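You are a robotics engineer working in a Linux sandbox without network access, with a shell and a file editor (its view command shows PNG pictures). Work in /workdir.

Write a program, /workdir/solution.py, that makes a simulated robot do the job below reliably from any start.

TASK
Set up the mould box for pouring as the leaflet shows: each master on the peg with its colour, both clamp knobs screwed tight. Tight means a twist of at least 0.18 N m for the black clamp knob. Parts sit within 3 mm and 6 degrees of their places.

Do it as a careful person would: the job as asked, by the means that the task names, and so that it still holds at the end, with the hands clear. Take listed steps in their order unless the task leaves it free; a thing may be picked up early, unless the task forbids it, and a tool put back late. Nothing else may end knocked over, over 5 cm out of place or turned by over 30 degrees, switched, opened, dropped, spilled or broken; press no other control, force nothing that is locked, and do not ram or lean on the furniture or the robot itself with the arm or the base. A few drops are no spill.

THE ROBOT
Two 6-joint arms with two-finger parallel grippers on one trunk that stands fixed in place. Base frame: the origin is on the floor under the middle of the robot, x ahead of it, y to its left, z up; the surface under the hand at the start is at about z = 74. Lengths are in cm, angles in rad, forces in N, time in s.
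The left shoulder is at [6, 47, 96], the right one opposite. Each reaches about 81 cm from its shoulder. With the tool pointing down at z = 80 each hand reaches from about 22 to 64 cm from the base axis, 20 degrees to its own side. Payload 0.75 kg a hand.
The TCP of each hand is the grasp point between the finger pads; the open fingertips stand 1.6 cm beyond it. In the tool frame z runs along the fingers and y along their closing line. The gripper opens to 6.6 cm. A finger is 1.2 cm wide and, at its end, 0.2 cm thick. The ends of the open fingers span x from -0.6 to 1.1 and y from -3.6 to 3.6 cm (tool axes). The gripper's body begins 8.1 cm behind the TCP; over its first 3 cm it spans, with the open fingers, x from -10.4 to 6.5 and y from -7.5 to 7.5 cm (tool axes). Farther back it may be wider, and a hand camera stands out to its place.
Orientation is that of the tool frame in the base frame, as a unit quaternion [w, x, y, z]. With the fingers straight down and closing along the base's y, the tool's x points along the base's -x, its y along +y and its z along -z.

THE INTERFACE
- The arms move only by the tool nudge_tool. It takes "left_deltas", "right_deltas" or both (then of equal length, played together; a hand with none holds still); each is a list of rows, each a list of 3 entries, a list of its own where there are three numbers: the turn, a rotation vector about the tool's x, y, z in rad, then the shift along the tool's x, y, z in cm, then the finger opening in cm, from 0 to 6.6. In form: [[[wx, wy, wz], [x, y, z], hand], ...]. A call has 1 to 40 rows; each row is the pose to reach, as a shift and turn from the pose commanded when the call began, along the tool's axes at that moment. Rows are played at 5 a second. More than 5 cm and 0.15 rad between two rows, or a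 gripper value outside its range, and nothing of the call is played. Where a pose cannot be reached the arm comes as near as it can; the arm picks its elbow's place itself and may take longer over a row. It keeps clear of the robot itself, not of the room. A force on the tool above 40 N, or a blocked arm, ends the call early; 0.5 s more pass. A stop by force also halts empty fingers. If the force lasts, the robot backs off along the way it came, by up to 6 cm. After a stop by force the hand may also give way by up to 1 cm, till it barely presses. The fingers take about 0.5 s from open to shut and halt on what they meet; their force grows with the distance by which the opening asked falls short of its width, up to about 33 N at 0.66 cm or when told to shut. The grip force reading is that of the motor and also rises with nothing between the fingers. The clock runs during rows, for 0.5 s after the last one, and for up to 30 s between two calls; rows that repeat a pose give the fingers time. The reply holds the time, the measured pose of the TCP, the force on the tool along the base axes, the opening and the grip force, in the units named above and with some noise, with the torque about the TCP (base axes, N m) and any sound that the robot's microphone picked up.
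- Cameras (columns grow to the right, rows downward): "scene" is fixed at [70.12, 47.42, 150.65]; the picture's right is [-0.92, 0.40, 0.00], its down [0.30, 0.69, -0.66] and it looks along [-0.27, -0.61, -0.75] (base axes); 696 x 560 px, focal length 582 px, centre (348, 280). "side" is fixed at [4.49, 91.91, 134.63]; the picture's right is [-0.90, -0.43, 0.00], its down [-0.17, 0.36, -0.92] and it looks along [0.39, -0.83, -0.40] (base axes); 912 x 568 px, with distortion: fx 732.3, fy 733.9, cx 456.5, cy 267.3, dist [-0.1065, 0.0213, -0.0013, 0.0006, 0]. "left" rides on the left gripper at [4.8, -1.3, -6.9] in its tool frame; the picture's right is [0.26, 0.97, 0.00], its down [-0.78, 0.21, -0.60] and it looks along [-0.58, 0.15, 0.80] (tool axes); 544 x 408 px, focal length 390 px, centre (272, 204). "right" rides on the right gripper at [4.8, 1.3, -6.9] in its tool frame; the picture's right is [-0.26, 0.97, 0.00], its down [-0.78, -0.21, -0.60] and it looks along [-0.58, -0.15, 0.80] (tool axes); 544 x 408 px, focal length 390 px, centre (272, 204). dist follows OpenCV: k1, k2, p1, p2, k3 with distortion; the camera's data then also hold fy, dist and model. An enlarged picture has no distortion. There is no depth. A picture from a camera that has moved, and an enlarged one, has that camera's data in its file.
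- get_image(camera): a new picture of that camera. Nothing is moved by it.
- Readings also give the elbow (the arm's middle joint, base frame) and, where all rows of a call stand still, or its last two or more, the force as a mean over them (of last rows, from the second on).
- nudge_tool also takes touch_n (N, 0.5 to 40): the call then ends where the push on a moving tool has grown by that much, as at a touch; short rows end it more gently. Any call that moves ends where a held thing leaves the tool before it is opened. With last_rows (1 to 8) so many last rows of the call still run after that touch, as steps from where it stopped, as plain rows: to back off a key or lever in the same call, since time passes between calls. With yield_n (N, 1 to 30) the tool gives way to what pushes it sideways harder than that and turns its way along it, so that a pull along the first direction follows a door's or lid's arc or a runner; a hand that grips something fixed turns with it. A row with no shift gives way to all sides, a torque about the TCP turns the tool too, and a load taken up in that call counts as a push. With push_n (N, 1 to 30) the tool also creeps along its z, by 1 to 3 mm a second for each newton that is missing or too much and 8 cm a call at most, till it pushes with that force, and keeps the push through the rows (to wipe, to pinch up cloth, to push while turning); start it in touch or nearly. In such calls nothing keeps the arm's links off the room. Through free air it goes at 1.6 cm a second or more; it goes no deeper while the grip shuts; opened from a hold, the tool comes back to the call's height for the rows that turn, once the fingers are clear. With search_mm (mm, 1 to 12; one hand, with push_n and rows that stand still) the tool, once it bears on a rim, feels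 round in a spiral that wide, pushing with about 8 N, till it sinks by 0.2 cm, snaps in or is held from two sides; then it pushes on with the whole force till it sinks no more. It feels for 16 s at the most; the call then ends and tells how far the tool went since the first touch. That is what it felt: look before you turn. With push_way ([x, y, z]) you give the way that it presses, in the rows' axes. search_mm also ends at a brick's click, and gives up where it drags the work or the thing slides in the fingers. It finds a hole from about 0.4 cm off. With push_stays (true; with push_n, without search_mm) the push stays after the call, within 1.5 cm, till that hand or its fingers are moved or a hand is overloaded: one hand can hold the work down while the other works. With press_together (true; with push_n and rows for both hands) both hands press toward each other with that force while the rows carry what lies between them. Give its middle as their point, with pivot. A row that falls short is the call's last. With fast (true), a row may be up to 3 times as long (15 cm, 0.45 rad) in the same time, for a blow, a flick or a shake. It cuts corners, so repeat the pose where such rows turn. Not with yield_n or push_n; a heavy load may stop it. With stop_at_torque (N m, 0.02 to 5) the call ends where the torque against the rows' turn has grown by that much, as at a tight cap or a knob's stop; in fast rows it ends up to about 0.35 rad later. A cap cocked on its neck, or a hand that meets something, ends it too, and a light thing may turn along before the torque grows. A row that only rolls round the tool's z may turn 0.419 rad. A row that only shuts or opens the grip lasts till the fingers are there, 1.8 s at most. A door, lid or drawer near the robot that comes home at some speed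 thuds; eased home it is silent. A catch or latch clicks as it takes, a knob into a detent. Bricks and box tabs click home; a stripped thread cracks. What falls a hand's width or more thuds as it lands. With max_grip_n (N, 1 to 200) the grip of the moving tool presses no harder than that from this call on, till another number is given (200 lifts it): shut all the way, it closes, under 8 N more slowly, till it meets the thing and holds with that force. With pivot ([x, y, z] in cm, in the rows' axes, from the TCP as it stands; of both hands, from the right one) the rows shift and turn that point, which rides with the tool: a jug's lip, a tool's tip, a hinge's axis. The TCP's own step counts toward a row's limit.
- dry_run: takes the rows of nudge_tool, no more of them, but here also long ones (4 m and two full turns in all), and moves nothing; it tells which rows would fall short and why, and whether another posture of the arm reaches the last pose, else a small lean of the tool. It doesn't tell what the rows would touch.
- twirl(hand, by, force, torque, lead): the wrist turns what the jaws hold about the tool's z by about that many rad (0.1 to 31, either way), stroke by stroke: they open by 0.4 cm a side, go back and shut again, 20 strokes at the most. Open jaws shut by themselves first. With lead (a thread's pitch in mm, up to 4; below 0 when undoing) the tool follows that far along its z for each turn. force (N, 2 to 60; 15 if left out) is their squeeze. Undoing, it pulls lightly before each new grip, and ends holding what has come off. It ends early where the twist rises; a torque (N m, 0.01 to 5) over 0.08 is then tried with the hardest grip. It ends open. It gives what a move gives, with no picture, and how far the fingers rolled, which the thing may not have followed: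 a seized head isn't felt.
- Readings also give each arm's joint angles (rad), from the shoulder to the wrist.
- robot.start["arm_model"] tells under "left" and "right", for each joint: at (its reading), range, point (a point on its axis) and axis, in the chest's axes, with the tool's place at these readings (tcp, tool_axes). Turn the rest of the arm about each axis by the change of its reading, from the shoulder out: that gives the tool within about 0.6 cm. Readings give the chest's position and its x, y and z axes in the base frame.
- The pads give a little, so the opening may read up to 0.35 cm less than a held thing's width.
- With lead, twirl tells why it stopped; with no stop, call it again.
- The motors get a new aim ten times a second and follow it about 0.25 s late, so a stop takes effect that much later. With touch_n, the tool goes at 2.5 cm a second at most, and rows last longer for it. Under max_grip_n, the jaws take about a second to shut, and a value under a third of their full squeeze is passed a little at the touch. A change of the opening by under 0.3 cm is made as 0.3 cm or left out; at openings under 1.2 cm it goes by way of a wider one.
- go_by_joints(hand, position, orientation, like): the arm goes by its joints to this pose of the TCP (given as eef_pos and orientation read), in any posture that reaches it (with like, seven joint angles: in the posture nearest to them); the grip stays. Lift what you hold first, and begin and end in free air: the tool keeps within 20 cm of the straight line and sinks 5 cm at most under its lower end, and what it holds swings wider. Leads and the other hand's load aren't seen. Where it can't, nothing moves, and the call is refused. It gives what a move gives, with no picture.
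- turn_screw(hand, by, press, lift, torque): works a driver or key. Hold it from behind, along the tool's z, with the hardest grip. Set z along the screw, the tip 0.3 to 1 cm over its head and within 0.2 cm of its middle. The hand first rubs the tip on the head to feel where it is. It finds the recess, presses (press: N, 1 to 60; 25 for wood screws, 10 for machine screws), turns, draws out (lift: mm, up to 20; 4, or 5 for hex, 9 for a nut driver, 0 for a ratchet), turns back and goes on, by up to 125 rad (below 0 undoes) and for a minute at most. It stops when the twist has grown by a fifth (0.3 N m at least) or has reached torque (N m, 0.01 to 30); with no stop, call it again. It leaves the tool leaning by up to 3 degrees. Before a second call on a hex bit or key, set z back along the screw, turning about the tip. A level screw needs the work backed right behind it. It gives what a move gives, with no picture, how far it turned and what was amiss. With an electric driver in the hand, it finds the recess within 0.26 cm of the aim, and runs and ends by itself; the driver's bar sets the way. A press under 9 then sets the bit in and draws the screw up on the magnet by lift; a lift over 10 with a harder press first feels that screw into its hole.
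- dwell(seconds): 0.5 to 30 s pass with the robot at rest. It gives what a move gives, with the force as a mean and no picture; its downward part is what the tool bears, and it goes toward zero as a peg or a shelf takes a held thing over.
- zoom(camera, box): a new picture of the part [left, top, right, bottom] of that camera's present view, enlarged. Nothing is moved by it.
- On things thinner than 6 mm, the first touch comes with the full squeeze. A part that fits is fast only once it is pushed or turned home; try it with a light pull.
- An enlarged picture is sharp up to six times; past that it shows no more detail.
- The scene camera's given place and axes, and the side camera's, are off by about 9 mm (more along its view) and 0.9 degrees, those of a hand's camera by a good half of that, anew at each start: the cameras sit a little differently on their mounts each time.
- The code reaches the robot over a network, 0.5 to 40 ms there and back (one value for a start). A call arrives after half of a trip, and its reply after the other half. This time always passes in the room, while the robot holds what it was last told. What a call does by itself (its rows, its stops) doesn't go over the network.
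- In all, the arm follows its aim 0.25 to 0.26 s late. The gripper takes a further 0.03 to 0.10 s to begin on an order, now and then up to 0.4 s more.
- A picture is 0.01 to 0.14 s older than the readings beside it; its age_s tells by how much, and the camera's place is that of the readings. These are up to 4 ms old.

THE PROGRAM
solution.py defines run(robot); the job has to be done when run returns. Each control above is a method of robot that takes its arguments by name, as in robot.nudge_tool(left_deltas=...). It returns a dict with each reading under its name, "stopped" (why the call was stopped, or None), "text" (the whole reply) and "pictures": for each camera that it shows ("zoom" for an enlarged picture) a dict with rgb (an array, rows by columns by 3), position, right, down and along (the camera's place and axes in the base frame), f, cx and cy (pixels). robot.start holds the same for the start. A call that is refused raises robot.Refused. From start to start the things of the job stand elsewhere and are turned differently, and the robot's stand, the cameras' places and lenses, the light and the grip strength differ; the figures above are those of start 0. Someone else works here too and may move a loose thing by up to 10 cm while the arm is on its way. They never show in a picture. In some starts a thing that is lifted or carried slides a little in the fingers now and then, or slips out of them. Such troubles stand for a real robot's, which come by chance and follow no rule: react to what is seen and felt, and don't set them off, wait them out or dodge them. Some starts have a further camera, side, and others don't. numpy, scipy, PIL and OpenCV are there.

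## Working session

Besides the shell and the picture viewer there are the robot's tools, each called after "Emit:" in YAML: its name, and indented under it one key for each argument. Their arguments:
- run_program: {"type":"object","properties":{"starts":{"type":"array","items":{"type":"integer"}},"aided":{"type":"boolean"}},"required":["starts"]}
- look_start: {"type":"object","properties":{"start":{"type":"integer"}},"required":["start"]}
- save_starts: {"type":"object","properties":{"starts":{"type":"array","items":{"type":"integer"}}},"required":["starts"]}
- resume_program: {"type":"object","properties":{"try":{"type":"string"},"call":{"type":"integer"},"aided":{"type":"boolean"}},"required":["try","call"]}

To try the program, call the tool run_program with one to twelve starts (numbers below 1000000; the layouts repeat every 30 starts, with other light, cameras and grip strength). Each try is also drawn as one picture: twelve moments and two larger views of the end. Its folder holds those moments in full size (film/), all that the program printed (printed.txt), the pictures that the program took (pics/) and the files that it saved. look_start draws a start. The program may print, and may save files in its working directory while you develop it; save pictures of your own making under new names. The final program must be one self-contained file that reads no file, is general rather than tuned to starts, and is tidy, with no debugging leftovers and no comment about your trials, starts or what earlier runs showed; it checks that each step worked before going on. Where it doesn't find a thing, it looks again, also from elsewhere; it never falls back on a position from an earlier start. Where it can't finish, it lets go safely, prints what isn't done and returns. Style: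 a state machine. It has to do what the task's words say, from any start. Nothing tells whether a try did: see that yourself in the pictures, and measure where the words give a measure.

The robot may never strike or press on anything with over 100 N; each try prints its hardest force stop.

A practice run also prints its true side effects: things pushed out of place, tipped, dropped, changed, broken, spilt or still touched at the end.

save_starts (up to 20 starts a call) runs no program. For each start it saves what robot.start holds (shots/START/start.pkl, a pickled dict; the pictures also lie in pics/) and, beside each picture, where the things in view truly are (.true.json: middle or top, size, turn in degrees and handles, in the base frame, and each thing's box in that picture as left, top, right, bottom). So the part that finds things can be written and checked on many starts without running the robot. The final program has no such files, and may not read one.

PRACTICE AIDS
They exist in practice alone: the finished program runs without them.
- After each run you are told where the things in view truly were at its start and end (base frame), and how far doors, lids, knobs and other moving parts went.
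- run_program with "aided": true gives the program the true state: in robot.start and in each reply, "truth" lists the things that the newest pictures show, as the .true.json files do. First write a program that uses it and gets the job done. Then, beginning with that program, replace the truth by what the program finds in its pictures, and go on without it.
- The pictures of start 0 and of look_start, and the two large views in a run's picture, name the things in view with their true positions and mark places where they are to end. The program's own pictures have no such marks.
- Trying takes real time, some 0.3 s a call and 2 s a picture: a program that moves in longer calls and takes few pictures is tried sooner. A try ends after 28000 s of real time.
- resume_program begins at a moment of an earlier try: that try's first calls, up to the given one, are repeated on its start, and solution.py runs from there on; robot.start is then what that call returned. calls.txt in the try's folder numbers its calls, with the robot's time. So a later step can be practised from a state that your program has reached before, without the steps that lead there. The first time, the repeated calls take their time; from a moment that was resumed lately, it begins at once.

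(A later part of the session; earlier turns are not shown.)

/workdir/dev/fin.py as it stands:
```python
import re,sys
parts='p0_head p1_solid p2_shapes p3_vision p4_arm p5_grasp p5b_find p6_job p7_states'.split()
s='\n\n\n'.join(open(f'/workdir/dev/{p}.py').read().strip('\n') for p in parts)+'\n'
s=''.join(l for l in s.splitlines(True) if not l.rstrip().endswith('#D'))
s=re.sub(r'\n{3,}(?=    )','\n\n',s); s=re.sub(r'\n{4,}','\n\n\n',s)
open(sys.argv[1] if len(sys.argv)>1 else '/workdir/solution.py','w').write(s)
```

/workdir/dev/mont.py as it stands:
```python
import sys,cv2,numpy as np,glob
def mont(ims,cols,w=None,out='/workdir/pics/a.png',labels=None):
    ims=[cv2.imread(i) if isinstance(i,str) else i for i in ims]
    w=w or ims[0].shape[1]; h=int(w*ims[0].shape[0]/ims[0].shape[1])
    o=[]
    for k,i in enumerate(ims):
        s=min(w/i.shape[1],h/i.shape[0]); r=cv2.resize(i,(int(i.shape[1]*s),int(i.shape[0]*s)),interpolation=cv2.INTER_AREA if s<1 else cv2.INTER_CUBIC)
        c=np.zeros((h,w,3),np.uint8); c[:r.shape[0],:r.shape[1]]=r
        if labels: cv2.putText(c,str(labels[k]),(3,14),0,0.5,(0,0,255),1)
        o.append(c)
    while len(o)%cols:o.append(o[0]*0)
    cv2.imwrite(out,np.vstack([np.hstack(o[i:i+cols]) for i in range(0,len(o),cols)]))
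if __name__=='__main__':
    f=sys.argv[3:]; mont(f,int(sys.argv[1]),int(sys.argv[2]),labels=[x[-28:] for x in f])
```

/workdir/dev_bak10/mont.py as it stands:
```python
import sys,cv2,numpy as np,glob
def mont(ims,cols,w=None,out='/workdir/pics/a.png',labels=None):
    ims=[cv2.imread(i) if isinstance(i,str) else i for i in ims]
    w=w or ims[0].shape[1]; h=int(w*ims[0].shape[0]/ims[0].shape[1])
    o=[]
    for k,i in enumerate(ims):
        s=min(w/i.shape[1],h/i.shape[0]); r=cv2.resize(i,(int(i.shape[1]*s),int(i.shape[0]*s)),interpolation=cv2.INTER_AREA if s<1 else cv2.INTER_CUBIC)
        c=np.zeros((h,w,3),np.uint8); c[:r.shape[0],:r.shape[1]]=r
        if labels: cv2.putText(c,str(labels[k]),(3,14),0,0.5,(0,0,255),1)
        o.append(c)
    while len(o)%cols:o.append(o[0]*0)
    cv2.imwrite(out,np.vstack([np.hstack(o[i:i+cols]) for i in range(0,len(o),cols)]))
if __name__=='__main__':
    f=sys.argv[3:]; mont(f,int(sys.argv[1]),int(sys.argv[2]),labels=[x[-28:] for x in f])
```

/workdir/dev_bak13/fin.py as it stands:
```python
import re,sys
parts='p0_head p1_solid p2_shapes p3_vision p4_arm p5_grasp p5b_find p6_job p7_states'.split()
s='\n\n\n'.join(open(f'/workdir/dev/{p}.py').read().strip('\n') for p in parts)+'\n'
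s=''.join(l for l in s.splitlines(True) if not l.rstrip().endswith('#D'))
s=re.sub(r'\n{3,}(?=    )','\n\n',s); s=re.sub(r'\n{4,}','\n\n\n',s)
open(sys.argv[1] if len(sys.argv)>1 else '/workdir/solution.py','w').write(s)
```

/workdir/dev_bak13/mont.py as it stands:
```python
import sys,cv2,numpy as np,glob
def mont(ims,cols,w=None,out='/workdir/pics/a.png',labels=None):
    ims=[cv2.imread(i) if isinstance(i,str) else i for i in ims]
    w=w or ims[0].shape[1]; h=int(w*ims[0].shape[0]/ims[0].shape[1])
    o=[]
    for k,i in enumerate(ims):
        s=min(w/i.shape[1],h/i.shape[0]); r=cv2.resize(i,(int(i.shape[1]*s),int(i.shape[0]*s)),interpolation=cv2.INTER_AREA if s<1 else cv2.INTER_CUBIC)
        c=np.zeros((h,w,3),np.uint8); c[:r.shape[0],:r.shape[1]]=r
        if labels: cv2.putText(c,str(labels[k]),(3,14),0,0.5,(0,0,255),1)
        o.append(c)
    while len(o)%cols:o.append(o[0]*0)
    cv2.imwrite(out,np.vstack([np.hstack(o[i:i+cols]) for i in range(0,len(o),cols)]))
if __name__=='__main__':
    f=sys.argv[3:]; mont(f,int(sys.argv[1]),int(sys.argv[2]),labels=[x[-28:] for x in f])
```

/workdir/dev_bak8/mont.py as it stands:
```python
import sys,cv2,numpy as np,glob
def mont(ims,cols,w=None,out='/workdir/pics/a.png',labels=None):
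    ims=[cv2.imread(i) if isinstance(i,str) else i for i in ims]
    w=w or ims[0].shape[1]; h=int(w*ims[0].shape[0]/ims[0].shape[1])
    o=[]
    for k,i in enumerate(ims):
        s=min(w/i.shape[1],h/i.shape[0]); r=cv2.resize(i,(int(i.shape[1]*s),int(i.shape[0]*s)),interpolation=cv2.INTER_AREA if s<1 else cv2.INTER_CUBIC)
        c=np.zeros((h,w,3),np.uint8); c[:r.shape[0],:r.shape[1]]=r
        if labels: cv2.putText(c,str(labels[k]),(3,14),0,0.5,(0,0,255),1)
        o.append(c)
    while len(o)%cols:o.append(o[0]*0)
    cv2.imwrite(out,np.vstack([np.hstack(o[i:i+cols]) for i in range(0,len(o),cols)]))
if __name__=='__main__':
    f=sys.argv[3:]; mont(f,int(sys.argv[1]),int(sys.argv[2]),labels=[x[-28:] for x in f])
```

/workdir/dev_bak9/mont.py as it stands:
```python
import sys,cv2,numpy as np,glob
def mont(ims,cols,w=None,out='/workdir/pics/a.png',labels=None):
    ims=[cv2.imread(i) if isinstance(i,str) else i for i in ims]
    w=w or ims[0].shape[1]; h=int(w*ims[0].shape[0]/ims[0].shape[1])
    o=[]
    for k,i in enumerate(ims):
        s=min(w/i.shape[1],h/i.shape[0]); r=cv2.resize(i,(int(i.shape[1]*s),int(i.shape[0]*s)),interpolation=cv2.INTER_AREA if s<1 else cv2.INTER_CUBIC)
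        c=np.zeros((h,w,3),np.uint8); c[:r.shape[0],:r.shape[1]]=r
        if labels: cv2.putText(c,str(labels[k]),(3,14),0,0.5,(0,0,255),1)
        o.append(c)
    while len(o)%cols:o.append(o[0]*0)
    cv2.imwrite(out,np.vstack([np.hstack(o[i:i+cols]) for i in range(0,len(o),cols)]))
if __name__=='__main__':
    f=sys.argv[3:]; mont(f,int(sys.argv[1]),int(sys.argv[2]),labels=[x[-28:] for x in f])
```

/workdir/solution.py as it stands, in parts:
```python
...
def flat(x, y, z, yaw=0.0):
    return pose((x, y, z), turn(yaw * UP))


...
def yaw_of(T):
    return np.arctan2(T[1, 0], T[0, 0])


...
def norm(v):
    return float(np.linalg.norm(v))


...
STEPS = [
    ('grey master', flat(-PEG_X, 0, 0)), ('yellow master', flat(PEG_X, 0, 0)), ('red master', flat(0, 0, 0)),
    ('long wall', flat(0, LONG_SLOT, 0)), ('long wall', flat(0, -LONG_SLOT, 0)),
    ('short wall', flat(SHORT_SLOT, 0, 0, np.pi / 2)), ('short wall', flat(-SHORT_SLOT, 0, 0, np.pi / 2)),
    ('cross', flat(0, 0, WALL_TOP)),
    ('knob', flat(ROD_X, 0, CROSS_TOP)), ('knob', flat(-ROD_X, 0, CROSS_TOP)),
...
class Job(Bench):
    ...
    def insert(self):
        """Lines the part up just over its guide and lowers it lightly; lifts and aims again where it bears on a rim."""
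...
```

View /workdir/runs/051_start103/film.png

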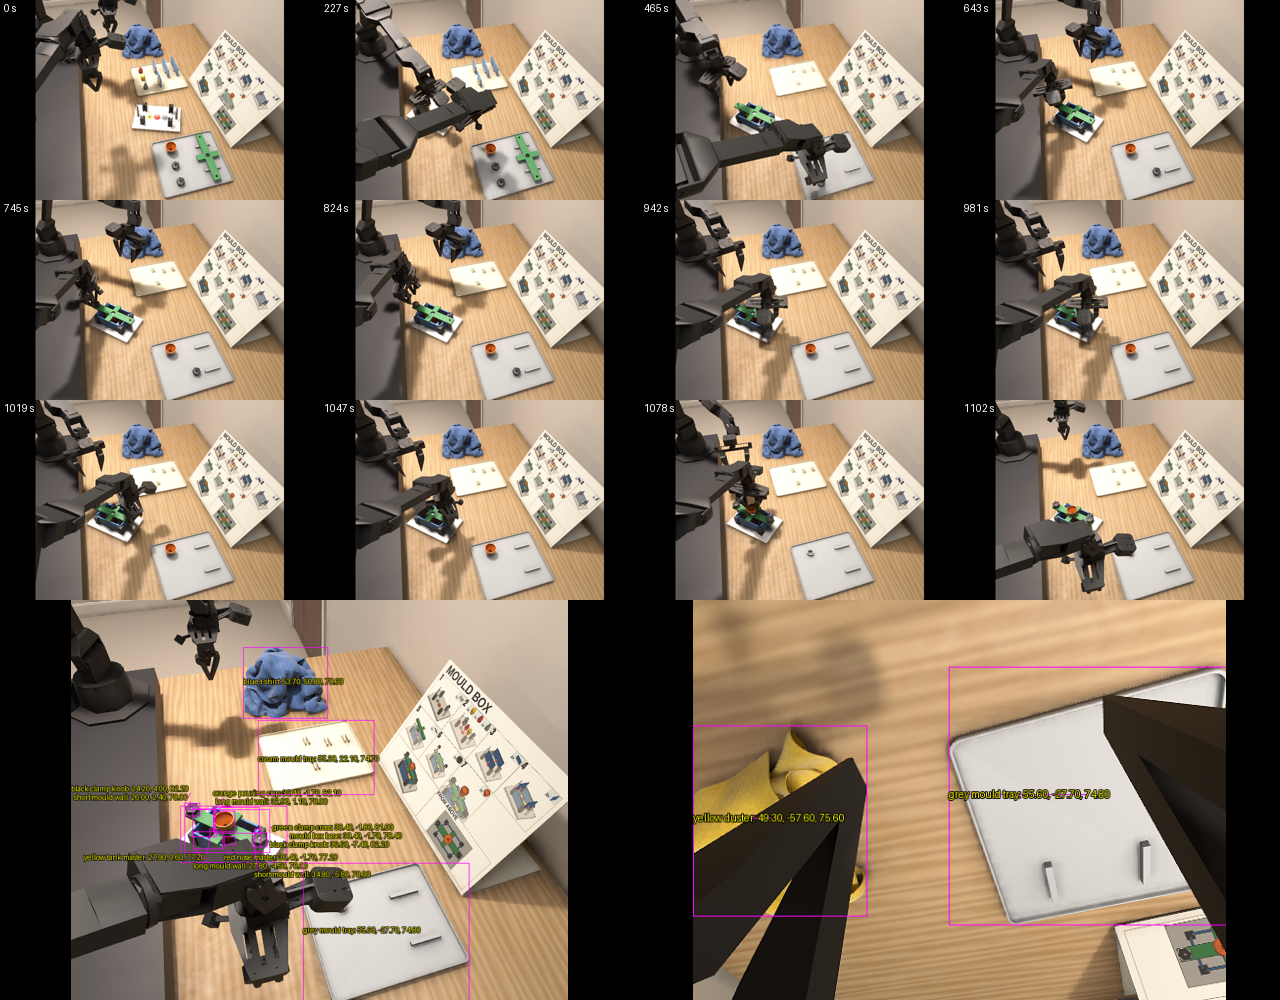

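```bash
cd /workdir && python3 dev/fin.py && python3 -m py_compile solution.py && cp solution.py dev/final_b.py && diff dev/final_a.py solution.py; awk 'length>120' solution.py | wc -l; python3 dev/lint.py 2>&1 | tail -5; md5sum solution.py; ls runs | sed 's/.*start//' | sort -n | tail -2; ls shots | sort -n | tail -2
```

```text
1960,1961c1960,1964
<         """Turns in small steps till the twist is firm or the fingers have passed a lobe; returns the highest twist."""
<         arm, start, peak = self.worker, self.worker.rolled, 0.0
---
>         """Turns in small steps till the twist is firm, or the fingers have passed a lobe or begin to slide off.
> 
>         Returns the highest twist.
>         """
>         arm, start, width, peak = self.worker, self.worker.rolled, self.worker.width, 0.0
1965c1968
<             if peak > FIRM or arm.rolled - start > (1.1 if peak > TIGHT - 0.05 else 0.4):
---
>             if peak > FIRM or arm.rolled - start > (1.1 if peak > TIGHT - 0.05 else 0.4) or arm.width < width - 0.1:
0
undefined {} {}
unused ['run'] []
aebb1e358f74319b65fd060bd28bf05e  solution.py
106
107
28
29
```

Emit:
run_program:
  starts: [108,109,110,111,112,113,114,115,116,117]

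```text
start 108: the program ran to its end; ended at 1099 s after 794 calls; force stops 0; side effects: none; picture: runs/052_start108/film.png
truly, at the start (base frame, cm): mould box base middle [51.7, -13.9, 78.4], turned 172.0 degrees; grey nozzle master middle [48.3, 4.9, 76.1], turned -89.0 degrees; red nose master middle [48.1, 17.3, 76.2], turned -89.0 degrees; yellow tank master middle [48.2, 11.1, 76.2], turned -89.0 degrees; long mould wall middle [66.2, 14.8, 77.0], turned -89.0 degrees; short mould wall middle [55.6, 16.7, 77.0], turned -89.0 degrees; long mould wall middle [61.2, 14.8, 77.0], turned -89.0 degrees; short mould wall middle [55.7, 6.7, 77.0], turned -89.0 degrees; green clamp cross middle [61.7, -38.8, 75.7], turned -96.0 degrees; orange pouring cup middle [49.4, -31.3, 76.3], turned -96.0 degrees; black clamp knob middle [48.7, -38.1, 75.2], turned -96.0 degrees; black clamp knob middle [48.0, -44.2, 75.2], turned -96.0 degrees; grey mould tray middle [54.7, -38.0, 74.8], turned -96.0 degrees; cream mould tray middle [56.2, 11.2, 74.7], turned -89.0 degrees; blue t-shirt middle [53.7, 40.8, 78.6], its own corners (two of the hem, then the upper outer ends) [[54.3, 43.5, 78.6], [44.5, 39.6, 74.1], [52.2, 43.3, 74.1], [60.3, 29.2, 74.1]], the middle of its top edge [52.7, 37.7, 74.7], 12% lying open
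truly, at the end (base frame, cm): mould box base middle [29.7, 0.1, 78.4], turned 147.0 degrees; grey nozzle master middle [32.5, -1.7, 77.1], turned -78.0 degrees; red nose master middle [29.7, 0.1, 77.2], turned -115.0 degrees; yellow tank master middle [26.8, 2.0, 77.2], turned -77.0 degrees; long mould wall middle [31.7, 3.3, 78.0], turned -33.0 degrees; short mould wall middle [24.6, 3.4, 78.0], turned 57.0 degrees; long mould wall middle [27.5, -3.0, 78.0], turned 147.0 degrees; short mould wall middle [34.7, -3.1, 78.0], turned -123.0 degrees; green clamp cross middle [29.7, 0.1, 81.0], turned -34.0 degrees; orange pouring cup middle [29.7, 0.1, 82.1], turned -51.0 degrees; black clamp knob middle [36.7, -4.5, 82.2], turned -98.0 degrees; black clamp knob middle [22.6, 4.7, 82.2], turned 89.0 degrees; blue t-shirt middle [53.7, 40.8, 78.6], its own corners (two of the hem, then the upper outer ends) [[54.3, 43.5, 78.6], [44.5, 39.6, 74.1], [52.2, 43.3, 74.1], [60.3, 29.2, 74.1]], the middle of its top edge [52.7, 37.7, 74.7], 12% lying open; grey mould tray middle [54.4, -38.4, 74.8], turned -94.0 degrees; cream mould tray middle [53.8, 11.8, 74.7], turned -83.0 degrees; yellow duster middle [49.3, -67.6, 75.6], its own corners [[53.8, -64.3, 74.1], [60.3, -73.0, 74.1], [39.9, -63.6, 74.5], [38.1, -60.3, 75.1]], 24% lying open
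Setback: stopped in row 8 (left hand): the held thing left the tool; the commanded pose is now the measured one
The mould box is set up.

start 109: the program ran to its end; ended at 1164 s after 760 calls; force stops 0; side effects: none; picture: runs/052_start109/film.png
truly, at the start (base frame, cm): mould box base middle [56.6, 4.8, 78.4], turned 79.0 degrees; grey nozzle master middle [48.0, 25.8, 76.1], turned -90.0 degrees; red nose master middle [48.0, 38.2, 76.2], turned -90.0 degrees; yellow tank master middle [48.0, 32.0, 76.2], turned -90.0 degrees; long mould wall middle [66.0, 35.5, 77.0], turned -90.0 degrees; short mould wall middle [55.5, 37.5, 77.0], turned -90.0 degrees; long mould wall middle [61.0, 35.5, 77.0], turned -90.0 degrees; short mould wall middle [55.5, 27.5, 77.0], turned -90.0 degrees; green clamp cross middle [61.7, -21.2, 75.7], turned -95.0 degrees; orange pouring cup middle [49.2, -14.2, 76.3], turned -94.0 degrees; black clamp knob middle [48.7, -20.9, 75.2], turned -95.0 degrees; black clamp knob middle [48.2, -27.1, 75.2], turned -95.0 degrees; cream mould tray middle [56.0, 32.0, 74.7], turned -90.0 degrees; grey mould tray middle [54.7, -20.6, 74.8], turned -95.0 degrees; blue t-shirt middle [53.7, 60.8, 78.6], its own corners (two of the hem, then the upper outer ends) [[54.2, 63.5, 78.6], [44.5, 59.6, 74.1], [52.1, 63.4, 74.1], [60.2, 49.3, 74.1]], the middle of its top edge [52.7, 57.7, 74.7], 12% lying open
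truly, at the end (base frame, cm): mould box base middle [27.2, -3.4, 78.4], turned 112.0 degrees; grey nozzle master middle [28.4, -6.5, 77.1], turned 37.0 degrees; red nose master middle [27.2, -3.4, 77.2], turned -143.0 degrees; yellow tank master middle [25.9, -0.2, 77.2], turned -53.0 degrees; long mould wall middle [30.7, -2.0, 78.0], turned 112.0 degrees; short mould wall middle [25.0, 2.2, 78.0], turned -159.0 degrees; long mould wall middle [23.6, -4.8, 78.0], turned -68.0 degrees; short mould wall middle [29.3, -8.9, 78.0], turned -158.0 degrees; green clamp cross middle [27.1, -3.5, 81.0], turned -69.0 degrees; orange pouring cup middle [27.2, -3.4, 82.1], turned -65.0 degrees; black clamp knob middle [30.2, -11.2, 82.2], turned 112.0 degrees; black clamp knob middle [24.1, 4.4, 82.2], turned -62.0 degrees; yellow duster middle [49.3, -47.6, 75.6], its own corners [[53.8, -44.2, 74.1], [60.3, -52.9, 74.1], [39.9, -43.6, 74.5], [38.1, -40.3, 75.1]], 24% lying open; cream mould tray middle [55.0, 32.1, 74.7], turned -89.0 degrees; grey mould tray middle [54.7, -20.7, 74.8], turned -94.0 degrees; blue t-shirt middle [53.7, 60.8, 78.6], its own corners (two of the hem, then the upper outer ends) [[54.2, 63.5, 78.6], [44.5, 59.6, 74.1], [52.1, 63.4, 74.1], [60.2, 49.3, 74.1]], the middle of its top edge [52.7, 57.7, 74.7], 12% lying open
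Setback: stopped in row 7 (left hand): the held thing left the tool; the commanded pose is now the measured one
Setback: the cup does not go in
Setback: the cup does not go in
The mould box is set up.

start 110: the program ran to its end; ended at 1040 s after 742 calls; force stops 0; side effects: none; picture: runs/052_start110/film.png
truly, at the start (base frame, cm): mould box base middle [52.7, 0.6, 78.4], turned -69.0 degrees; grey nozzle master middle [48.0, 20.8, 76.1], turned -90.0 degrees; red nose master middle [48.0, 33.2, 76.2], turned -90.0 degrees; yellow tank master middle [48.0, 27.0, 76.2], turned -90.0 degrees; long mould wall middle [66.0, 30.5, 77.0], turned -90.0 degrees; short mould wall middle [55.5, 32.5, 77.0], turned -90.0 degrees; long mould wall middle [61.0, 30.5, 77.0], turned -90.0 degrees; short mould wall middle [55.5, 22.5, 77.0], turned -90.0 degrees; green clamp cross middle [61.0, -30.6, 75.7], turned -99.0 degrees; orange pouring cup middle [49.1, -22.7, 76.3], turned -99.0 degrees; black clamp knob middle [48.1, -29.4, 75.2], turned -99.0 degrees; black clamp knob middle [47.1, -35.5, 75.2], turned -99.0 degrees; cream mould tray middle [56.0, 27.0, 74.7], turned -90.0 degrees; grey mould tray middle [54.1, -29.5, 74.8], turned -99.0 degrees
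truly, at the end (base frame, cm): mould box base middle [29.6, -1.2, 78.4], turned -47.0 degrees; grey nozzle master middle [27.2, 1.3, 77.1], turned -124.0 degrees; red nose master middle [29.5, -1.2, 77.2], turned -139.0 degrees; yellow tank master middle [31.9, -3.7, 77.2], turned 57.0 degrees; long mould wall middle [26.8, -3.8, 78.0], turned 133.0 degrees; short mould wall middle [25.5, 3.2, 78.0], turned -137.0 degrees; long mould wall middle [32.3, 1.4, 78.0], turned -47.0 degrees; short mould wall middle [33.7, -5.6, 78.0], turned -137.0 degrees; green clamp cross middle [29.5, -1.3, 81.0], turned -47.0 degrees; orange pouring cup middle [29.5, -1.3, 82.1], turned -69.0 degrees; black clamp knob middle [23.8, 4.9, 82.2], turned -15.0 degrees; black clamp knob middle [35.3, -7.3, 82.2], turned -115.0 degrees; grey mould tray middle [54.1, -29.4, 74.8], turned -99.0 degrees; yellow duster middle [49.3, -52.6, 75.6], its own corners [[53.8, -49.2, 74.1], [60.3, -57.9, 74.1], [39.9, -48.6, 74.5], [38.1, -45.3, 75.1]], 24% lying open; cream mould tray middle [55.2, 27.5, 74.7], turned -91.0 degrees; blue t-shirt middle [53.7, 55.8, 78.6], its own corners (two of the hem, then the upper outer ends) [[54.2, 58.5, 78.6], [44.5, 54.6, 74.1], [52.1, 58.4, 74.1], [60.2, 44.3, 74.1]], the middle of its top edge [52.7, 52.7, 74.7], 12% lying open
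Setback: stopped in row 10 (left hand): the held thing left the tool; the commanded pose is now the measured one
Setback: the base is not where it was
The mould box is set up.

start 111: the program ran to its end; ended at 1013 s after 727 calls; force stops 0; side effects: none; picture: runs/052_start111/film.png
truly, at the start (base frame, cm): mould box base middle [57.4, -5.2, 78.4], turned -94.0 degrees; grey nozzle master middle [48.0, 15.8, 76.1], turned -90.0 degrees; red nose master middle [48.0, 28.2, 76.2], turned -90.0 degrees; yellow tank master middle [48.0, 22.0, 76.2], turned -90.0 degrees; long mould wall middle [66.0, 25.5, 77.0], turned -90.0 degrees; short mould wall middle [55.5, 27.5, 77.0], turned -90.0 degrees; long mould wall middle [61.0, 25.5, 77.0], turned -90.0 degrees; short mould wall middle [55.5, 17.5, 77.0], turned -90.0 degrees; green clamp cross middle [61.6, -29.4, 75.7], turned -91.0 degrees; orange pouring cup middle [48.7, -23.2, 76.3], turned -91.0 degrees; black clamp knob middle [48.6, -30.0, 75.2], turned -91.0 degrees; black clamp knob middle [48.5, -36.2, 75.2], turned -91.0 degrees; cream mould tray middle [56.0, 22.0, 74.7], turned -90.0 degrees; grey mould tray middle [54.6, -29.3, 74.8], turned -91.0 degrees; blue t-shirt middle [53.7, 50.8, 78.6], its own corners (two of the hem, then the upper outer ends) [[54.3, 53.5, 78.6], [44.5, 49.6, 74.1], [52.2, 53.3, 74.1], [60.3, 39.2, 74.1]], the middle of its top edge [52.7, 47.7, 74.7], 12% lying open
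truly, at the end (base frame, cm): mould box base middle [29.3, -5.8, 78.4], turned -113.0 degrees; grey nozzle master middle [30.7, -2.7, 77.1], turned 172.0 degrees; red nose master middle [29.4, -5.8, 77.2], turned -158.0 degrees; yellow tank master middle [28.0, -9.0, 77.2], turned -83.0 degrees; long mould wall middle [25.9, -4.3, 78.0], turned 67.0 degrees; short mould wall middle [27.0, -11.3, 78.0], turned -22.0 degrees; long mould wall middle [32.8, -7.2, 78.0], turned -113.0 degrees; short mould wall middle [31.7, -0.3, 78.0], turned -23.0 degrees; green clamp cross middle [29.4, -5.9, 81.0], turned -113.0 degrees; orange pouring cup middle [29.3, -5.9, 82.1], turned -51.0 degrees; black clamp knob middle [26.1, -13.5, 82.2], turned -160.0 degrees; black clamp knob middle [32.6, 1.9, 82.2], turned 142.0 degrees; blue t-shirt middle [53.7, 50.8, 78.6], its own corners (two of the hem, then the upper outer ends) [[54.3, 53.5, 78.6], [44.5, 49.6, 74.1], [52.2, 53.3, 74.1], [60.3, 39.2, 74.1]], the middle of its top edge [52.7, 47.7, 74.7], 12% lying open; grey mould tray middle [54.0, -30.5, 74.8], turned -88.0 degrees; yellow duster middle [49.3, -57.6, 75.6], its own corners [[53.8, -54.3, 74.1], [60.3, -63.0, 74.1], [39.9, -53.6, 74.5], [38.1, -50.3, 75.1]], 24% lying open; cream mould tray middle [55.3, 22.1, 74.7], turned -89.0 degrees
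Setback: stopped in row 10 (right hand): the held thing left the tool; the commanded pose is now the measured one
The mould box is set up.

start 112: the program ran to its end; ended at 968 s after 703 calls; force stops 0; side effects: none; picture: runs/052_start112/film.png
truly, at the start (base frame, cm): mould box base middle [55.5, 1.9, 78.4], turned -146.0 degrees; grey nozzle master middle [48.0, 20.8, 76.1], turned -90.0 degrees; red nose master middle [48.0, 33.2, 76.2], turned -90.0 degrees; yellow tank master middle [48.0, 27.0, 76.2], turned -90.0 degrees; long mould wall middle [66.0, 30.5, 77.0], turned -90.0 degrees; short mould wall middle [55.5, 32.5, 77.0], turned -90.0 degrees; long mould wall middle [61.0, 30.5, 77.0], turned -90.0 degrees; short mould wall middle [55.5, 22.5, 77.0], turned -90.0 degrees; green clamp cross middle [62.3, -28.9, 75.7], turned -91.0 degrees; orange pouring cup middle [49.5, -22.6, 76.3], turned -91.0 degrees; black clamp knob middle [49.3, -29.4, 75.2], turned -91.0 degrees; black clamp knob middle [49.2, -35.6, 75.2], turned -91.0 degrees; cream mould tray middle [56.0, 27.0, 74.7], turned -90.0 degrees; grey mould tray middle [55.3, -28.8, 74.8], turned -91.0 degrees
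truly, at the end (base frame, cm): mould box base middle [28.4, -6.7, 78.4], turned -131.0 degrees; grey nozzle master middle [30.6, -4.1, 77.1], turned 152.0 degrees; red nose master middle [28.4, -6.7, 77.2], turned 178.0 degrees; yellow tank master middle [26.1, -9.3, 77.2], turned -120.0 degrees; long mould wall middle [25.5, -4.2, 78.0], turned -131.0 degrees; short mould wall middle [32.3, -2.2, 78.0], turned -41.0 degrees; long mould wall middle [31.3, -9.2, 78.0], turned -131.0 degrees; short mould wall middle [24.4, -11.2, 78.0], turned -41.0 degrees; green clamp cross middle [28.4, -6.8, 81.0], turned -131.0 degrees; orange pouring cup middle [28.3, -6.8, 82.1], turned -63.0 degrees; black clamp knob middle [33.9, -0.4, 82.2], turned -121.0 degrees; black clamp knob middle [22.9, -13.0, 82.2], turned -175.0 degrees; yellow duster middle [49.3, -52.6, 75.6], its own corners [[53.8, -49.3, 74.1], [60.3, -58.0, 74.1], [39.9, -48.6, 74.5], [38.1, -45.3, 75.1]], 24% lying open; grey mould tray middle [55.3, -28.9, 74.8], turned -91.0 degrees; cream mould tray middle [55.2, 27.4, 74.7], turned -90.0 degrees; blue t-shirt middle [53.7, 55.8, 78.6], its own corners (two of the hem, then the upper outer ends) [[54.3, 58.5, 78.6], [44.5, 54.6, 74.1], [52.2, 58.3, 74.1], [60.3, 44.2, 74.1]], the middle of its top edge [52.7, 52.7, 74.7], 12% lying open
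Setback: stopped in row 13 (left hand): the held thing left the tool; the commanded pose is now the measured one
Setback: stopped in row 4 (left hand): the held thing left the tool; the commanded pose is now the measured one
Setback: stopped in row 2 (right hand): the held thing left the tool; the commanded pose is now the measured one
The mould box is set up.

start 113: the program ran to its end; ended at 975 s after 700 calls; force stops 0; side effects: none; picture: runs/052_start113/film.png
truly, at the start (base frame, cm): mould box base middle [48.8, -7.2, 78.4], turned -175.0 degrees; grey nozzle master middle [48.0, 15.8, 76.1], turned -90.0 degrees; red nose master middle [48.0, 28.2, 76.2], turned -90.0 degrees; yellow tank master middle [48.0, 22.0, 76.2], turned -90.0 degrees; long mould wall middle [66.0, 25.5, 77.0], turned -90.0 degrees; short mould wall middle [55.5, 27.5, 77.0], turned -90.0 degrees; long mould wall middle [61.0, 25.5, 77.0], turned -90.0 degrees; short mould wall middle [55.5, 17.5, 77.0], turned -90.0 degrees; green clamp cross middle [62.3, -31.9, 75.7], turned -95.0 degrees; orange pouring cup middle [49.9, -24.7, 76.3], turned -95.0 degrees; black clamp knob middle [49.3, -31.5, 75.2], turned -95.0 degrees; black clamp knob middle [48.7, -37.6, 75.2], turned -95.0 degrees; grey mould tray middle [55.4, -31.2, 74.8], turned -95.0 degrees; cream mould tray middle [56.0, 22.0, 74.7], turned -90.0 degrees
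truly, at the end (base frame, cm): mould box base middle [29.8, -4.3, 78.4], turned 177.0 degrees; grey nozzle master middle [33.2, -4.5, 77.1], turned 177.0 degrees; red nose master middle [29.8, -4.3, 77.2], turned -108.0 degrees; yellow tank master middle [26.4, -4.2, 77.2], turned -153.0 degrees; long mould wall middle [30.0, -0.5, 78.0], turned 177.0 degrees; short mould wall middle [23.9, -4.0, 78.0], turned -93.0 degrees; long mould wall middle [29.7, -8.1, 78.0], turned -3.0 degrees; short mould wall middle [35.8, -4.6, 78.0], turned -92.0 degrees; green clamp cross middle [29.9, -4.4, 81.0], turned -3.0 degrees; orange pouring cup middle [29.9, -4.4, 82.1], turned -73.0 degrees; black clamp knob middle [38.2, -4.7, 82.2], turned -50.0 degrees; black clamp knob middle [21.4, -3.9, 82.2], turned 76.0 degrees; blue t-shirt middle [53.7, 50.8, 78.6], its own corners (two of the hem, then the upper outer ends) [[54.3, 53.5, 78.6], [44.5, 49.6, 74.1], [52.2, 53.3, 74.1], [60.3, 39.2, 74.1]], the middle of its top edge [52.7, 47.7, 74.7], 12% lying open; grey mould tray middle [55.2, -31.3, 74.8], turned -95.0 degrees; yellow duster middle [49.3, -57.6, 75.6], its own corners [[53.8, -54.3, 74.1], [60.3, -63.0, 74.1], [39.9, -53.6, 74.5], [38.1, -50.3, 75.1]], 24% lying open; cream mould tray middle [55.6, 22.1, 74.7], turned -90.0 degrees
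The mould box is set up.

start 114: the program ran to its end; ended at 1114 s after 762 calls; force stops 0; side effects: none; picture: runs/052_start114/film.png
truly, at the start (base frame, cm): mould box base middle [54.9, -4.5, 78.4], turned 23.0 degrees; grey nozzle master middle [48.0, 15.8, 76.1], turned -90.0 degrees; red nose master middle [48.0, 28.2, 76.2], turned -90.0 degrees; yellow tank master middle [48.0, 22.0, 76.2], turned -90.0 degrees; long mould wall middle [66.0, 25.5, 77.0], turned -90.0 degrees; short mould wall middle [55.5, 27.5, 77.0], turned -90.0 degrees; long mould wall middle [61.0, 25.5, 77.0], turned -90.0 degrees; short mould wall middle [55.5, 17.5, 77.0], turned -90.0 degrees; green clamp cross middle [62.3, -30.1, 75.7], turned -94.0 degrees; orange pouring cup middle [49.7, -23.3, 76.3], turned -94.0 degrees; black clamp knob middle [49.3, -30.1, 75.2], turned -94.0 degrees; black clamp knob middle [48.9, -36.2, 75.2], turned -94.0 degrees; grey mould tray middle [55.3, -29.7, 74.8], turned -94.0 degrees; cream mould tray middle [56.0, 22.0, 74.7], turned -90.0 degrees
truly, at the end (base frame, cm): mould box base middle [29.5, -6.6, 78.4], turned 30.0 degrees; grey nozzle master middle [26.5, -8.3, 77.1], turned -60.0 degrees; red nose master middle [29.5, -6.6, 77.2], turned 165.0 degrees; yellow tank master middle [32.4, -4.9, 77.2], turned -121.0 degrees; long mould wall middle [31.3, -9.9, 78.0], turned -150.0 degrees; short mould wall middle [34.6, -3.6, 78.0], turned -60.0 degrees; long mould wall middle [27.6, -3.3, 78.0], turned -150.0 degrees; short mould wall middle [24.3, -9.6, 78.0], turned -60.0 degrees; green clamp cross middle [29.4, -6.7, 81.0], turned -150.0 degrees; orange pouring cup middle [29.4,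 -6.6, 82.1], turned -64.0 degrees; black clamp knob middle [22.2, -10.8, 82.2], turned -93.0 degrees; black clamp knob middle [36.7, -2.4, 82.2], turned 43.0 degrees; blue t-shirt middle [53.7, 50.8, 78.6], its own corners (two of the hem, then the upper outer ends) [[54.3, 53.5, 78.6], [44.5, 49.6, 74.1], [52.2, 53.3, 74.1], [60.3, 39.2, 74.1]], the middle of its top edge [52.7, 47.7, 74.7], 12% lying open; grey mould tray middle [55.3, -29.8, 74.8], turned -93.0 degrees; yellow duster middle [49.3, -57.6, 75.6], its own corners [[53.8, -54.3, 74.1], [60.3, -63.0, 74.1], [39.9, -53.6, 74.5], [38.1, -50.3, 75.1]], 24% lying open; cream mould tray middle [55.1, 22.0, 74.7], turned -89.0 degrees
Setback: stopped in row 1 (left hand): the held thing left the tool; the commanded pose is now the measured one
The mould box is set up.

start 115: the program ran to its end; ended at 948 s after 660 calls; force stops 0; side effects: none; picture: runs/052_start115/film.png
truly, at the start (base frame, cm): mould box base middle [51.5, -4.8, 78.4], turned 177.0 degrees; grey nozzle master middle [48.0, 15.8, 76.1], turned -90.0 degrees; red nose master middle [48.0, 28.2, 76.2], turned -90.0 degrees; yellow tank master middle [48.0, 22.0, 76.2], turned -90.0 degrees; long mould wall middle [66.0, 25.5, 77.0], turned -90.0 degrees; short mould wall middle [55.5, 27.5, 77.0], turned -90.0 degrees; long mould wall middle [61.0, 25.5, 77.0], turned -90.0 degrees; short mould wall middle [55.5, 17.5, 77.0], turned -90.0 degrees; green clamp cross middle [61.5, -30.5, 75.7], turned -99.0 degrees; orange pouring cup middle [49.6, -22.4, 76.3], turned -99.0 degrees; black clamp knob middle [48.5, -29.1, 75.2], turned -99.0 degrees; black clamp knob middle [47.5, -35.2, 75.2], turned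 -99.0 degrees; grey mould tray middle [54.6, -29.3, 74.8], turned -99.0 degrees; cream mould tray middle [56.0, 22.0, 74.7], turned -90.0 degrees; mould leaflet middle [81.4, -2.2, 87.3], turned -87.0 degrees
truly, at the end (base frame, cm): mould box base middle [28.8, 2.1, 78.4], turned 151.0 degrees; grey nozzle master middle [31.9, 0.5, 77.1], turned 121.0 degrees; red nose master middle [28.9, 2.1, 77.2], turned -133.0 degrees; yellow tank master middle [25.9, 3.8, 77.2], turned -89.0 degrees; long mould wall middle [30.7, 5.4, 78.0], turned 151.0 degrees; short mould wall middle [23.6, 5.0, 78.0], turned -119.0 degrees; long mould wall middle [27.1, -1.2, 78.0], turned 151.0 degrees; short mould wall middle [34.2, -0.8, 78.0], turned -119.0 degrees; green clamp cross middle [28.8, 2.2, 81.0], turned -29.0 degrees; orange pouring cup middle [28.8, 2.2, 82.1], turned -64.0 degrees; black clamp knob middle [36.2, -1.9, 82.2], turned 140.0 degrees; black clamp knob middle [21.5, 6.1, 82.2], turned 19.0 degrees; blue t-shirt middle [53.7, 50.8, 78.6], its own corners (two of the hem, then the upper outer ends) [[54.3, 53.5, 78.6], [44.5, 49.6, 74.1], [52.2, 53.3, 74.1], [60.3, 39.2, 74.1]], the middle of its top edge [52.7, 47.7, 74.7], 12% lying open; grey mould tray middle [54.7, -29.7, 74.8], turned -99.0 degrees; yellow duster middle [49.3, -57.6, 75.6], its own corners [[53.8, -54.3, 74.1], [60.3, -63.0, 74.1], [39.9, -53.6, 74.5], [38.1, -50.3, 75.1]], 24% lying open; cream mould tray middle [55.7, 22.0, 74.7], turned -89.0 degrees
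The mould box is set up.

start 116: the program ran to its end; ended at 1019 s after 724 calls; force stops 0; side effects: none; picture: runs/052_start116/film.png
truly, at the start (base frame, cm): mould box base middle [48.6, 6.8, 78.4], turned 104.0 degrees; grey nozzle master middle [48.0, 25.8, 76.1], turned -90.0 degrees; red nose master middle [48.0, 38.2, 76.2], turned -90.0 degrees; yellow tank master middle [48.0, 32.0, 76.2], turned -90.0 degrees; long mould wall middle [66.0, 35.5, 77.0], turned -90.0 degrees; short mould wall middle [55.5, 37.5, 77.0], turned -90.0 degrees; long mould wall middle [61.0, 35.5, 77.0], turned -90.0 degrees; short mould wall middle [55.5, 27.5, 77.0], turned -90.0 degrees; green clamp cross middle [61.4, -19.1, 75.7], turned -89.0 degrees; orange pouring cup middle [48.3, -13.4, 76.3], turned -89.0 degrees; black clamp knob middle [48.4, -20.2, 75.2], turned -89.0 degrees; black clamp knob middle [48.6, -26.4, 75.2], turned -89.0 degrees; grey mould tray middle [54.4, -19.2, 74.8], turned -89.0 degrees; cream mould tray middle [56.0, 32.0, 74.7], turned -90.0 degrees
truly, at the end (base frame, cm): mould box base middle [28.1, -4.8, 78.4], turned 113.0 degrees; grey nozzle master middle [29.5, -7.9, 77.1], turned -111.0 degrees; red nose master middle [28.1, -4.8, 77.2], turned -142.0 degrees; yellow tank master middle [26.7, -1.7, 77.2], turned -156.0 degrees; long mould wall middle [31.6, -3.3, 78.0], turned 113.0 degrees; short mould wall middle [25.7, 0.7, 78.0], turned -157.0 degrees; long mould wall middle [24.6, -6.3, 78.0], turned -67.0 degrees; short mould wall middle [30.5, -10.3, 78.0], turned -157.0 degrees; green clamp cross middle [28.1, -4.9, 81.0], turned -67.0 degrees; orange pouring cup middle [28.2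, -4.9, 82.1], turned -67.0 degrees; black clamp knob middle [24.8, 2.9, 82.2], turned -97.0 degrees; black clamp knob middle [31.4, -12.5, 82.2], turned 79.0 degrees; yellow duster middle [49.3, -47.6, 75.6], its own corners [[53.8, -44.3, 74.1], [60.3, -53.0, 74.1], [39.9, -43.6, 74.5], [38.1, -40.3, 75.1]], 24% lying open; cream mould tray middle [55.5, 32.0, 74.7], turned -90.0 degrees; grey mould tray middle [54.4, -19.3, 74.8], turned -88.0 degrees; blue t-shirt middle [53.7, 60.8, 78.6], its own corners (two of the hem, then the upper outer ends) [[54.3, 63.5, 78.6], [44.5, 59.6, 74.1], [52.2, 63.3, 74.1], [60.3, 49.2, 74.1]], the middle of its top edge [52.7, 57.7, 74.7], 12% lying open
The mould box is set up.

start 117: the program ran to its end; ended at 969 s after 689 calls; force stops 0; side effects: none; picture: runs/052_start117/film.png
truly, at the start (base frame, cm): mould box base middle [54.2, -7.5, 78.4], turned 174.0 degrees; grey nozzle master middle [48.0, 15.8, 76.1], turned -90.0 degrees; red nose master middle [48.0, 28.2, 76.2], turned -90.0 degrees; yellow tank master middle [48.0, 22.0, 76.2], turned -90.0 degrees; long mould wall middle [66.0, 25.5, 77.0], turned -90.0 degrees; short mould wall middle [55.5, 27.5, 77.0], turned -90.0 degrees; long mould wall middle [61.0, 25.5, 77.0], turned -90.0 degrees; short mould wall middle [55.5, 17.5, 77.0], turned -90.0 degrees; green clamp cross middle [61.6, -28.5, 75.7], turned -89.0 degrees; orange pouring cup middle [48.5, -22.7, 76.3], turned -89.0 degrees; black clamp knob middle [48.7, -29.5, 75.2], turned -89.0 degrees; black clamp knob middle [48.8, -35.7, 75.2], turned -89.0 degrees; grey mould tray middle [54.6, -28.6, 74.8], turned -89.0 degrees; cream mould tray middle [56.0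, 22.0, 74.7], turned -90.0 degrees
truly, at the end (base frame, cm): mould box base middle [29.6, 1.3, 78.4], turned 155.0 degrees; grey nozzle master middle [32.7, -0.2, 77.1], turned 155.0 degrees; red nose master middle [29.6, 1.3, 77.2], turned -134.0 degrees; yellow tank master middle [26.6, 2.7, 77.2], turned 179.0 degrees; long mould wall middle [31.3, 4.7, 78.0], turned 155.0 degrees; short mould wall middle [24.2, 3.8, 78.0], turned -115.0 degrees; long mould wall middle [28.0, -2.1, 78.0], turned -25.0 degrees; short mould wall middle [35.1, -1.3, 78.0], turned -115.0 degrees; green clamp cross middle [29.6, 1.3, 81.0], turned -25.0 degrees; orange pouring cup middle [29.6, 1.3, 82.1], turned -48.0 degrees; black clamp knob middle [22.0, 4.8, 82.2], turned -24.0 degrees; black clamp knob middle [37.2, -2.3, 82.2], turned -160.0 degrees; blue t-shirt middle [53.7, 50.8, 78.6], its own corners (two of the hem, then the upper outer ends) [[54.2, 53.5, 78.6], [44.5, 49.6, 74.1], [52.1, 53.4, 74.1], [60.2, 39.3, 74.1]], the middle of its top edge [52.7, 47.7, 74.7], 12% lying open; grey mould tray middle [54.2, -29.9, 74.8], turned -85.0 degrees; cream mould tray middle [54.7, 22.1, 74.7], turned -90.0 degrees; yellow duster middle [49.3, -57.6, 75.6], its own corners [[53.8, -54.2, 74.1], [60.3, -62.9, 74.1], [39.9, -53.6, 74.5], [38.1, -50.3, 75.1]], 24% lying open
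Setback: stopped in row 1 (right hand): the held thing left the tool; the commanded pose is now the measured one
The mould box is set up.
```

```bash
cd /workdir && md5sum solution.py dev/final_b.py runs/052_start108/solution.py && sed -n 938,950p solution.py && grep -nE "^(ROD_X|PEG|WALL_|CROSS_TOP|PLATE|LONG|SHORT)|ROD_X.*=" solution.py
cat > dev/end52.py <<'E'
import numpy as np
# base; grey, red, yellow; long, short, long, short; cross; cup; knob, knob   (x y z yaw)
D={
108:"29.7 0.1 78.4 147;32.5 -1.7 77.1 0;29.7 0.1 77.2 0;26.8 2.0 77.2 0;31.7 3.3 78 -33;24.6 3.4 78 57;27.5 -3.0 78 147;34.7 -3.1 78 -123;29.7 0.1 81 -34;29.7 0.1 82.1 0;36.7 -4.5 82.2 0;22.6 4.7 82.2 0",
109:"27.2 -3.4 78.4 112;28.4 -6.5 77.1 0;27.2 -3.4 77.2 0;25.9 -0.2 77.2 0;30.7 -2.0 78 112;25.0 2.2 78 -159;23.6 -4.8 78 -68;29.3 -8.9 78 -158;27.1 -3.5 81 -69;27.2 -3.4 82.1 0;30.2 -11.2 82.2 0;24.1 4.4 82.2 0",
110:"29.6 -1.2 78.4 -47;27.2 1.3 77.1 0;29.5 -1.2 77.2 0;31.9 -3.7 77.2 0;26.8 -3.8 78 133;25.5 3.2 78 -137;32.3 1.4 78 -47;33.7 -5.6 78 -137;29.5 -1.3 81 -47;29.5 -1.3 82.1 0;23.8 4.9 82.2 0;35.3 -7.3 82.2 0",
111:"29.3 -5.8 78.4 -113;30.7 -2.7 77.1 0;29.4 -5.8 77.2 0;28.0 -9.0 77.2 0;25.9 -4.3 78 67;27.0 -11.3 78 -22;32.8 -7.2 78 -113;31.7 -0.3 78 -23;29.4 -5.9 81 -113;29.3 -5.9 82.1 0;26.1 -13.5 82.2 0;32.6 1.9 82.2 0",
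112:"28.4 -6.7 78.4 -131;30.6 -4.1 77.1 0;28.4 -6.7 77.2 0;26.1 -9.3 77.2 0;25.5 -4.2 78 -131;32.3 -2.2 78 -41;31.3 -9.2 78 -131;24.4 -11.2 78 -41;28.4 -6.8 81 -131;28.3 -6.8 82.1 0;33.9 -0.4 82.2 0;22.9 -13.0 82.2 0",
113:"29.8 -4.3 78.4 177;33.2 -4.5 77.1 0;29.8 -4.3 77.2 0;26.4 -4.2 77.2 0;30.0 -0.5 78 177;23.9 -4.0 78 -93;29.7 -8.1 78 -3;35.8 -4.6 78 -92;29.9 -4.4 81 -3;29.9 -4.4 82.1 0;38.2 -4.7 82.2 0;21.4 -3.9 82.2 0",
114:"29.5 -6.6 78.4 30;26.5 -8.3 77.1 0;29.5 -6.6 77.2 0;32.4 -4.9 77.2 0;31.3 -9.9 78 -150;34.6 -3.6 78 -60;27.6 -3.3 78 -150;24.3 -9.6 78 -60;29.4 -6.7 81 -150;29.4 -6.6 82.1 0;22.2 -10.8 82.2 0;36.7 -2.4 82.2 0",
115:"28.8 2.1 78.4 151;31.9 0.5 77.1 0;28.9 2.1 77.2 0;25.9 3.8 77.2 0;30.7 5.4 78 151;23.6 5.0 78 -119;27.1 -1.2 78 151;34.2 -0.8 78 -119;28.8 2.2 81 -29;28.8 2.2 82.1 0;36.2 -1.9 82.2 0;21.5 6.1 82.2 0",
116:"28.1 -4.8 78.4 113;29.5 -7.9 77.1 0;28.1 -4.8 77.2 0;26.7 -1.7 77.2 0;31.6 -3.3 78 113;25.7 0.7 78 -157;24.6 -6.3 78 -67;30.5 -10.3 78 -157;28.1 -4.9 81 -67;28.2 -4.9 82.1 0;24.8 2.9 82.2 0;31.4 -12.5 82.2 0",
117:"29.6 1.3 78.4 155;32.7 -0.2 77.1 0;29.6 1.3 77.2 0;26.6 2.7 77.2 0;31.3 4.7 78 155;24.2 3.8 78 -115;28.0 -2.1 78 -25;35.1 -1.3 78 -115;29.6 1.3 81 -25;29.6 1.3 82.1 0;22.0 4.8 82.2 0;37.2 -2.3 82.2 0"}
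import sys; sys.path.insert(0,'/workdir')
import solution as S
kinds=['grey master','red master','yellow master','long wall','short wall','long wall','short wall','cross','cup','knob','knob']
for s,t in D.items():
    A=np.array([r.split() for r in t.split(';')],float); B=S.flat(*A[0,:2],0,np.radians(A[0,3])); worst=(0,''); ang=0; used=set()
    for k,r in zip(kinds,A[1:]):
        d,i=min((np.linalg.norm((B@T)[:2,3]-r[:2]),i) for i,(kk,T) in enumerate(S.STEPS) if kk==k); used.add(i)
        worst=max(worst,(d,k))
        if 'wall' in k or k=='cross': ang=max(ang,abs((r[3]-np.degrees(S.yaw_of(B@S.STEPS[i][1]))+90)%180-90))
    print(s,'places filled',len(used),'worst %.1f mm'%(10*worst[0]),worst[1],'turn %.0f deg'%ang,'heights',sorted(set(A[1:,2].tolist())))
E
python3 dev/end52.py
python3 - <<'E'
import sys,cv2,glob
sys.path.insert(0,'dev')
from mont import mont
print(sorted(glob.glob('runs/052_start108/film/*')))
ims=[cv2.imread(sorted(glob.glob(f'runs/052_start{s}/film/*'))[11]) for s in range(108,118)]
mont(ims,4,480,labels=list(range(108,118)))
E
```

```text
aebb1e358f74319b65fd060bd28bf05e  solution.py
aebb1e358f74319b65fd060bd28bf05e  dev/final_b.py
aebb1e358f74319b65fd060bd28bf05e  runs/052_start108/solution.py

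# The leaflet's steps: which part goes where in the base's frame.
STEPS = [
    ('grey master', flat(-PEG_X, 0, 0)), ('yellow master', flat(PEG_X, 0, 0)), ('red master', flat(0, 0, 0)),
    ('long wall', flat(0, LONG_SLOT, 0)), ('long wall', flat(0, -LONG_SLOT, 0)),
    ('short wall', flat(SHORT_SLOT, 0, 0, np.pi / 2)), ('short wall', flat(-SHORT_SLOT, 0, 0, np.pi / 2)),
    ('cross', flat(0, 0, WALL_TOP)),
    ('knob', flat(ROD_X, 0, CROSS_TOP)), ('knob', flat(-ROD_X, 0, CROSS_TOP)),
    ('cup', flat(0, 0, CROSS_TOP - 1.17)),
]
CROSS_STEP = 7


216:PEG_X, PEG_TOP, POST_TOP, WALL_TOP = 3.42, 0.92, 4.44, 5.2
217:ROD_X, ROD_TOP, CROSS_TOP = 8.45, 7.4, 6.0
218:LONG_SLOT, SHORT_SLOT = 3.83, 6.045
230:        solids += [lathe('steel', [(0.5, 0), (0.5, WALL_TOP)], sx * ROD_X, weight=0, facets=12),
231:                   lathe('steel', [(0.3, WALL_TOP), (0.3, ROD_TOP)], sx * ROD_X, weight=0, facets=12)]
108 places filled 11 worst 1.6 mm long wall turn 1 deg heights [77.1, 77.2, 78.0, 81.0, 82.1, 82.2]
109 places filled 11 worst 2.0 mm short wall turn 1 deg heights [77.1, 77.2, 78.0, 81.0, 82.1, 82.2]
110 places filled 11 worst 1.4 mm cup turn 0 deg heights [77.1, 77.2, 78.0, 81.0, 82.1, 82.2]
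111 places filled 11 worst 1.4 mm cross turn 1 deg heights [77.1, 77.2, 78.0, 81.0, 82.1, 82.2]
112 places filled 11 worst 1.4 mm cup turn 0 deg heights [77.1, 77.2, 78.0, 81.0, 82.1, 82.2]
113 places filled 11 worst 1.4 mm cup turn 1 deg heights [77.1, 77.2, 78.0, 81.0, 82.1, 82.2]
114 places filled 11 worst 1.4 mm cross turn 0 deg heights [77.1, 77.2, 78.0, 81.0, 82.1, 82.2]
115 places filled 11 worst 1.6 mm long wall turn 0 deg heights [77.1, 77.2, 78.0, 81.0, 82.1, 82.2]
116 places filled 11 worst 1.4 mm cup turn 0 deg heights [77.1, 77.2, 78.0, 81.0, 82.1, 82.2]
117 places filled 11 worst 1.1 mm yellow master turn 0 deg heights [77.1, 77.2, 78.0, 81.0, 82.1, 82.2]
['runs/052_start108/film/00_0s.png', 'runs/052_start108/film/01_44s.png', 'runs/052_start108/film/02_81s.png', 'runs/052_start108/film/03_129s.png', 'runs/052_start108/film/04_188s.png', 'runs/052_start108/film/05_261s.png', 'runs/052_start108/film/06_359s.png', 'runs/052_start108/film/07_507s.png', 'runs/052_start108/film/08_715s.png', 'runs/052_start108/film/09_836s.png', 'runs/052_start108/film/10_980s.png', 'runs/052_start108/film/11_1099s.png']
```

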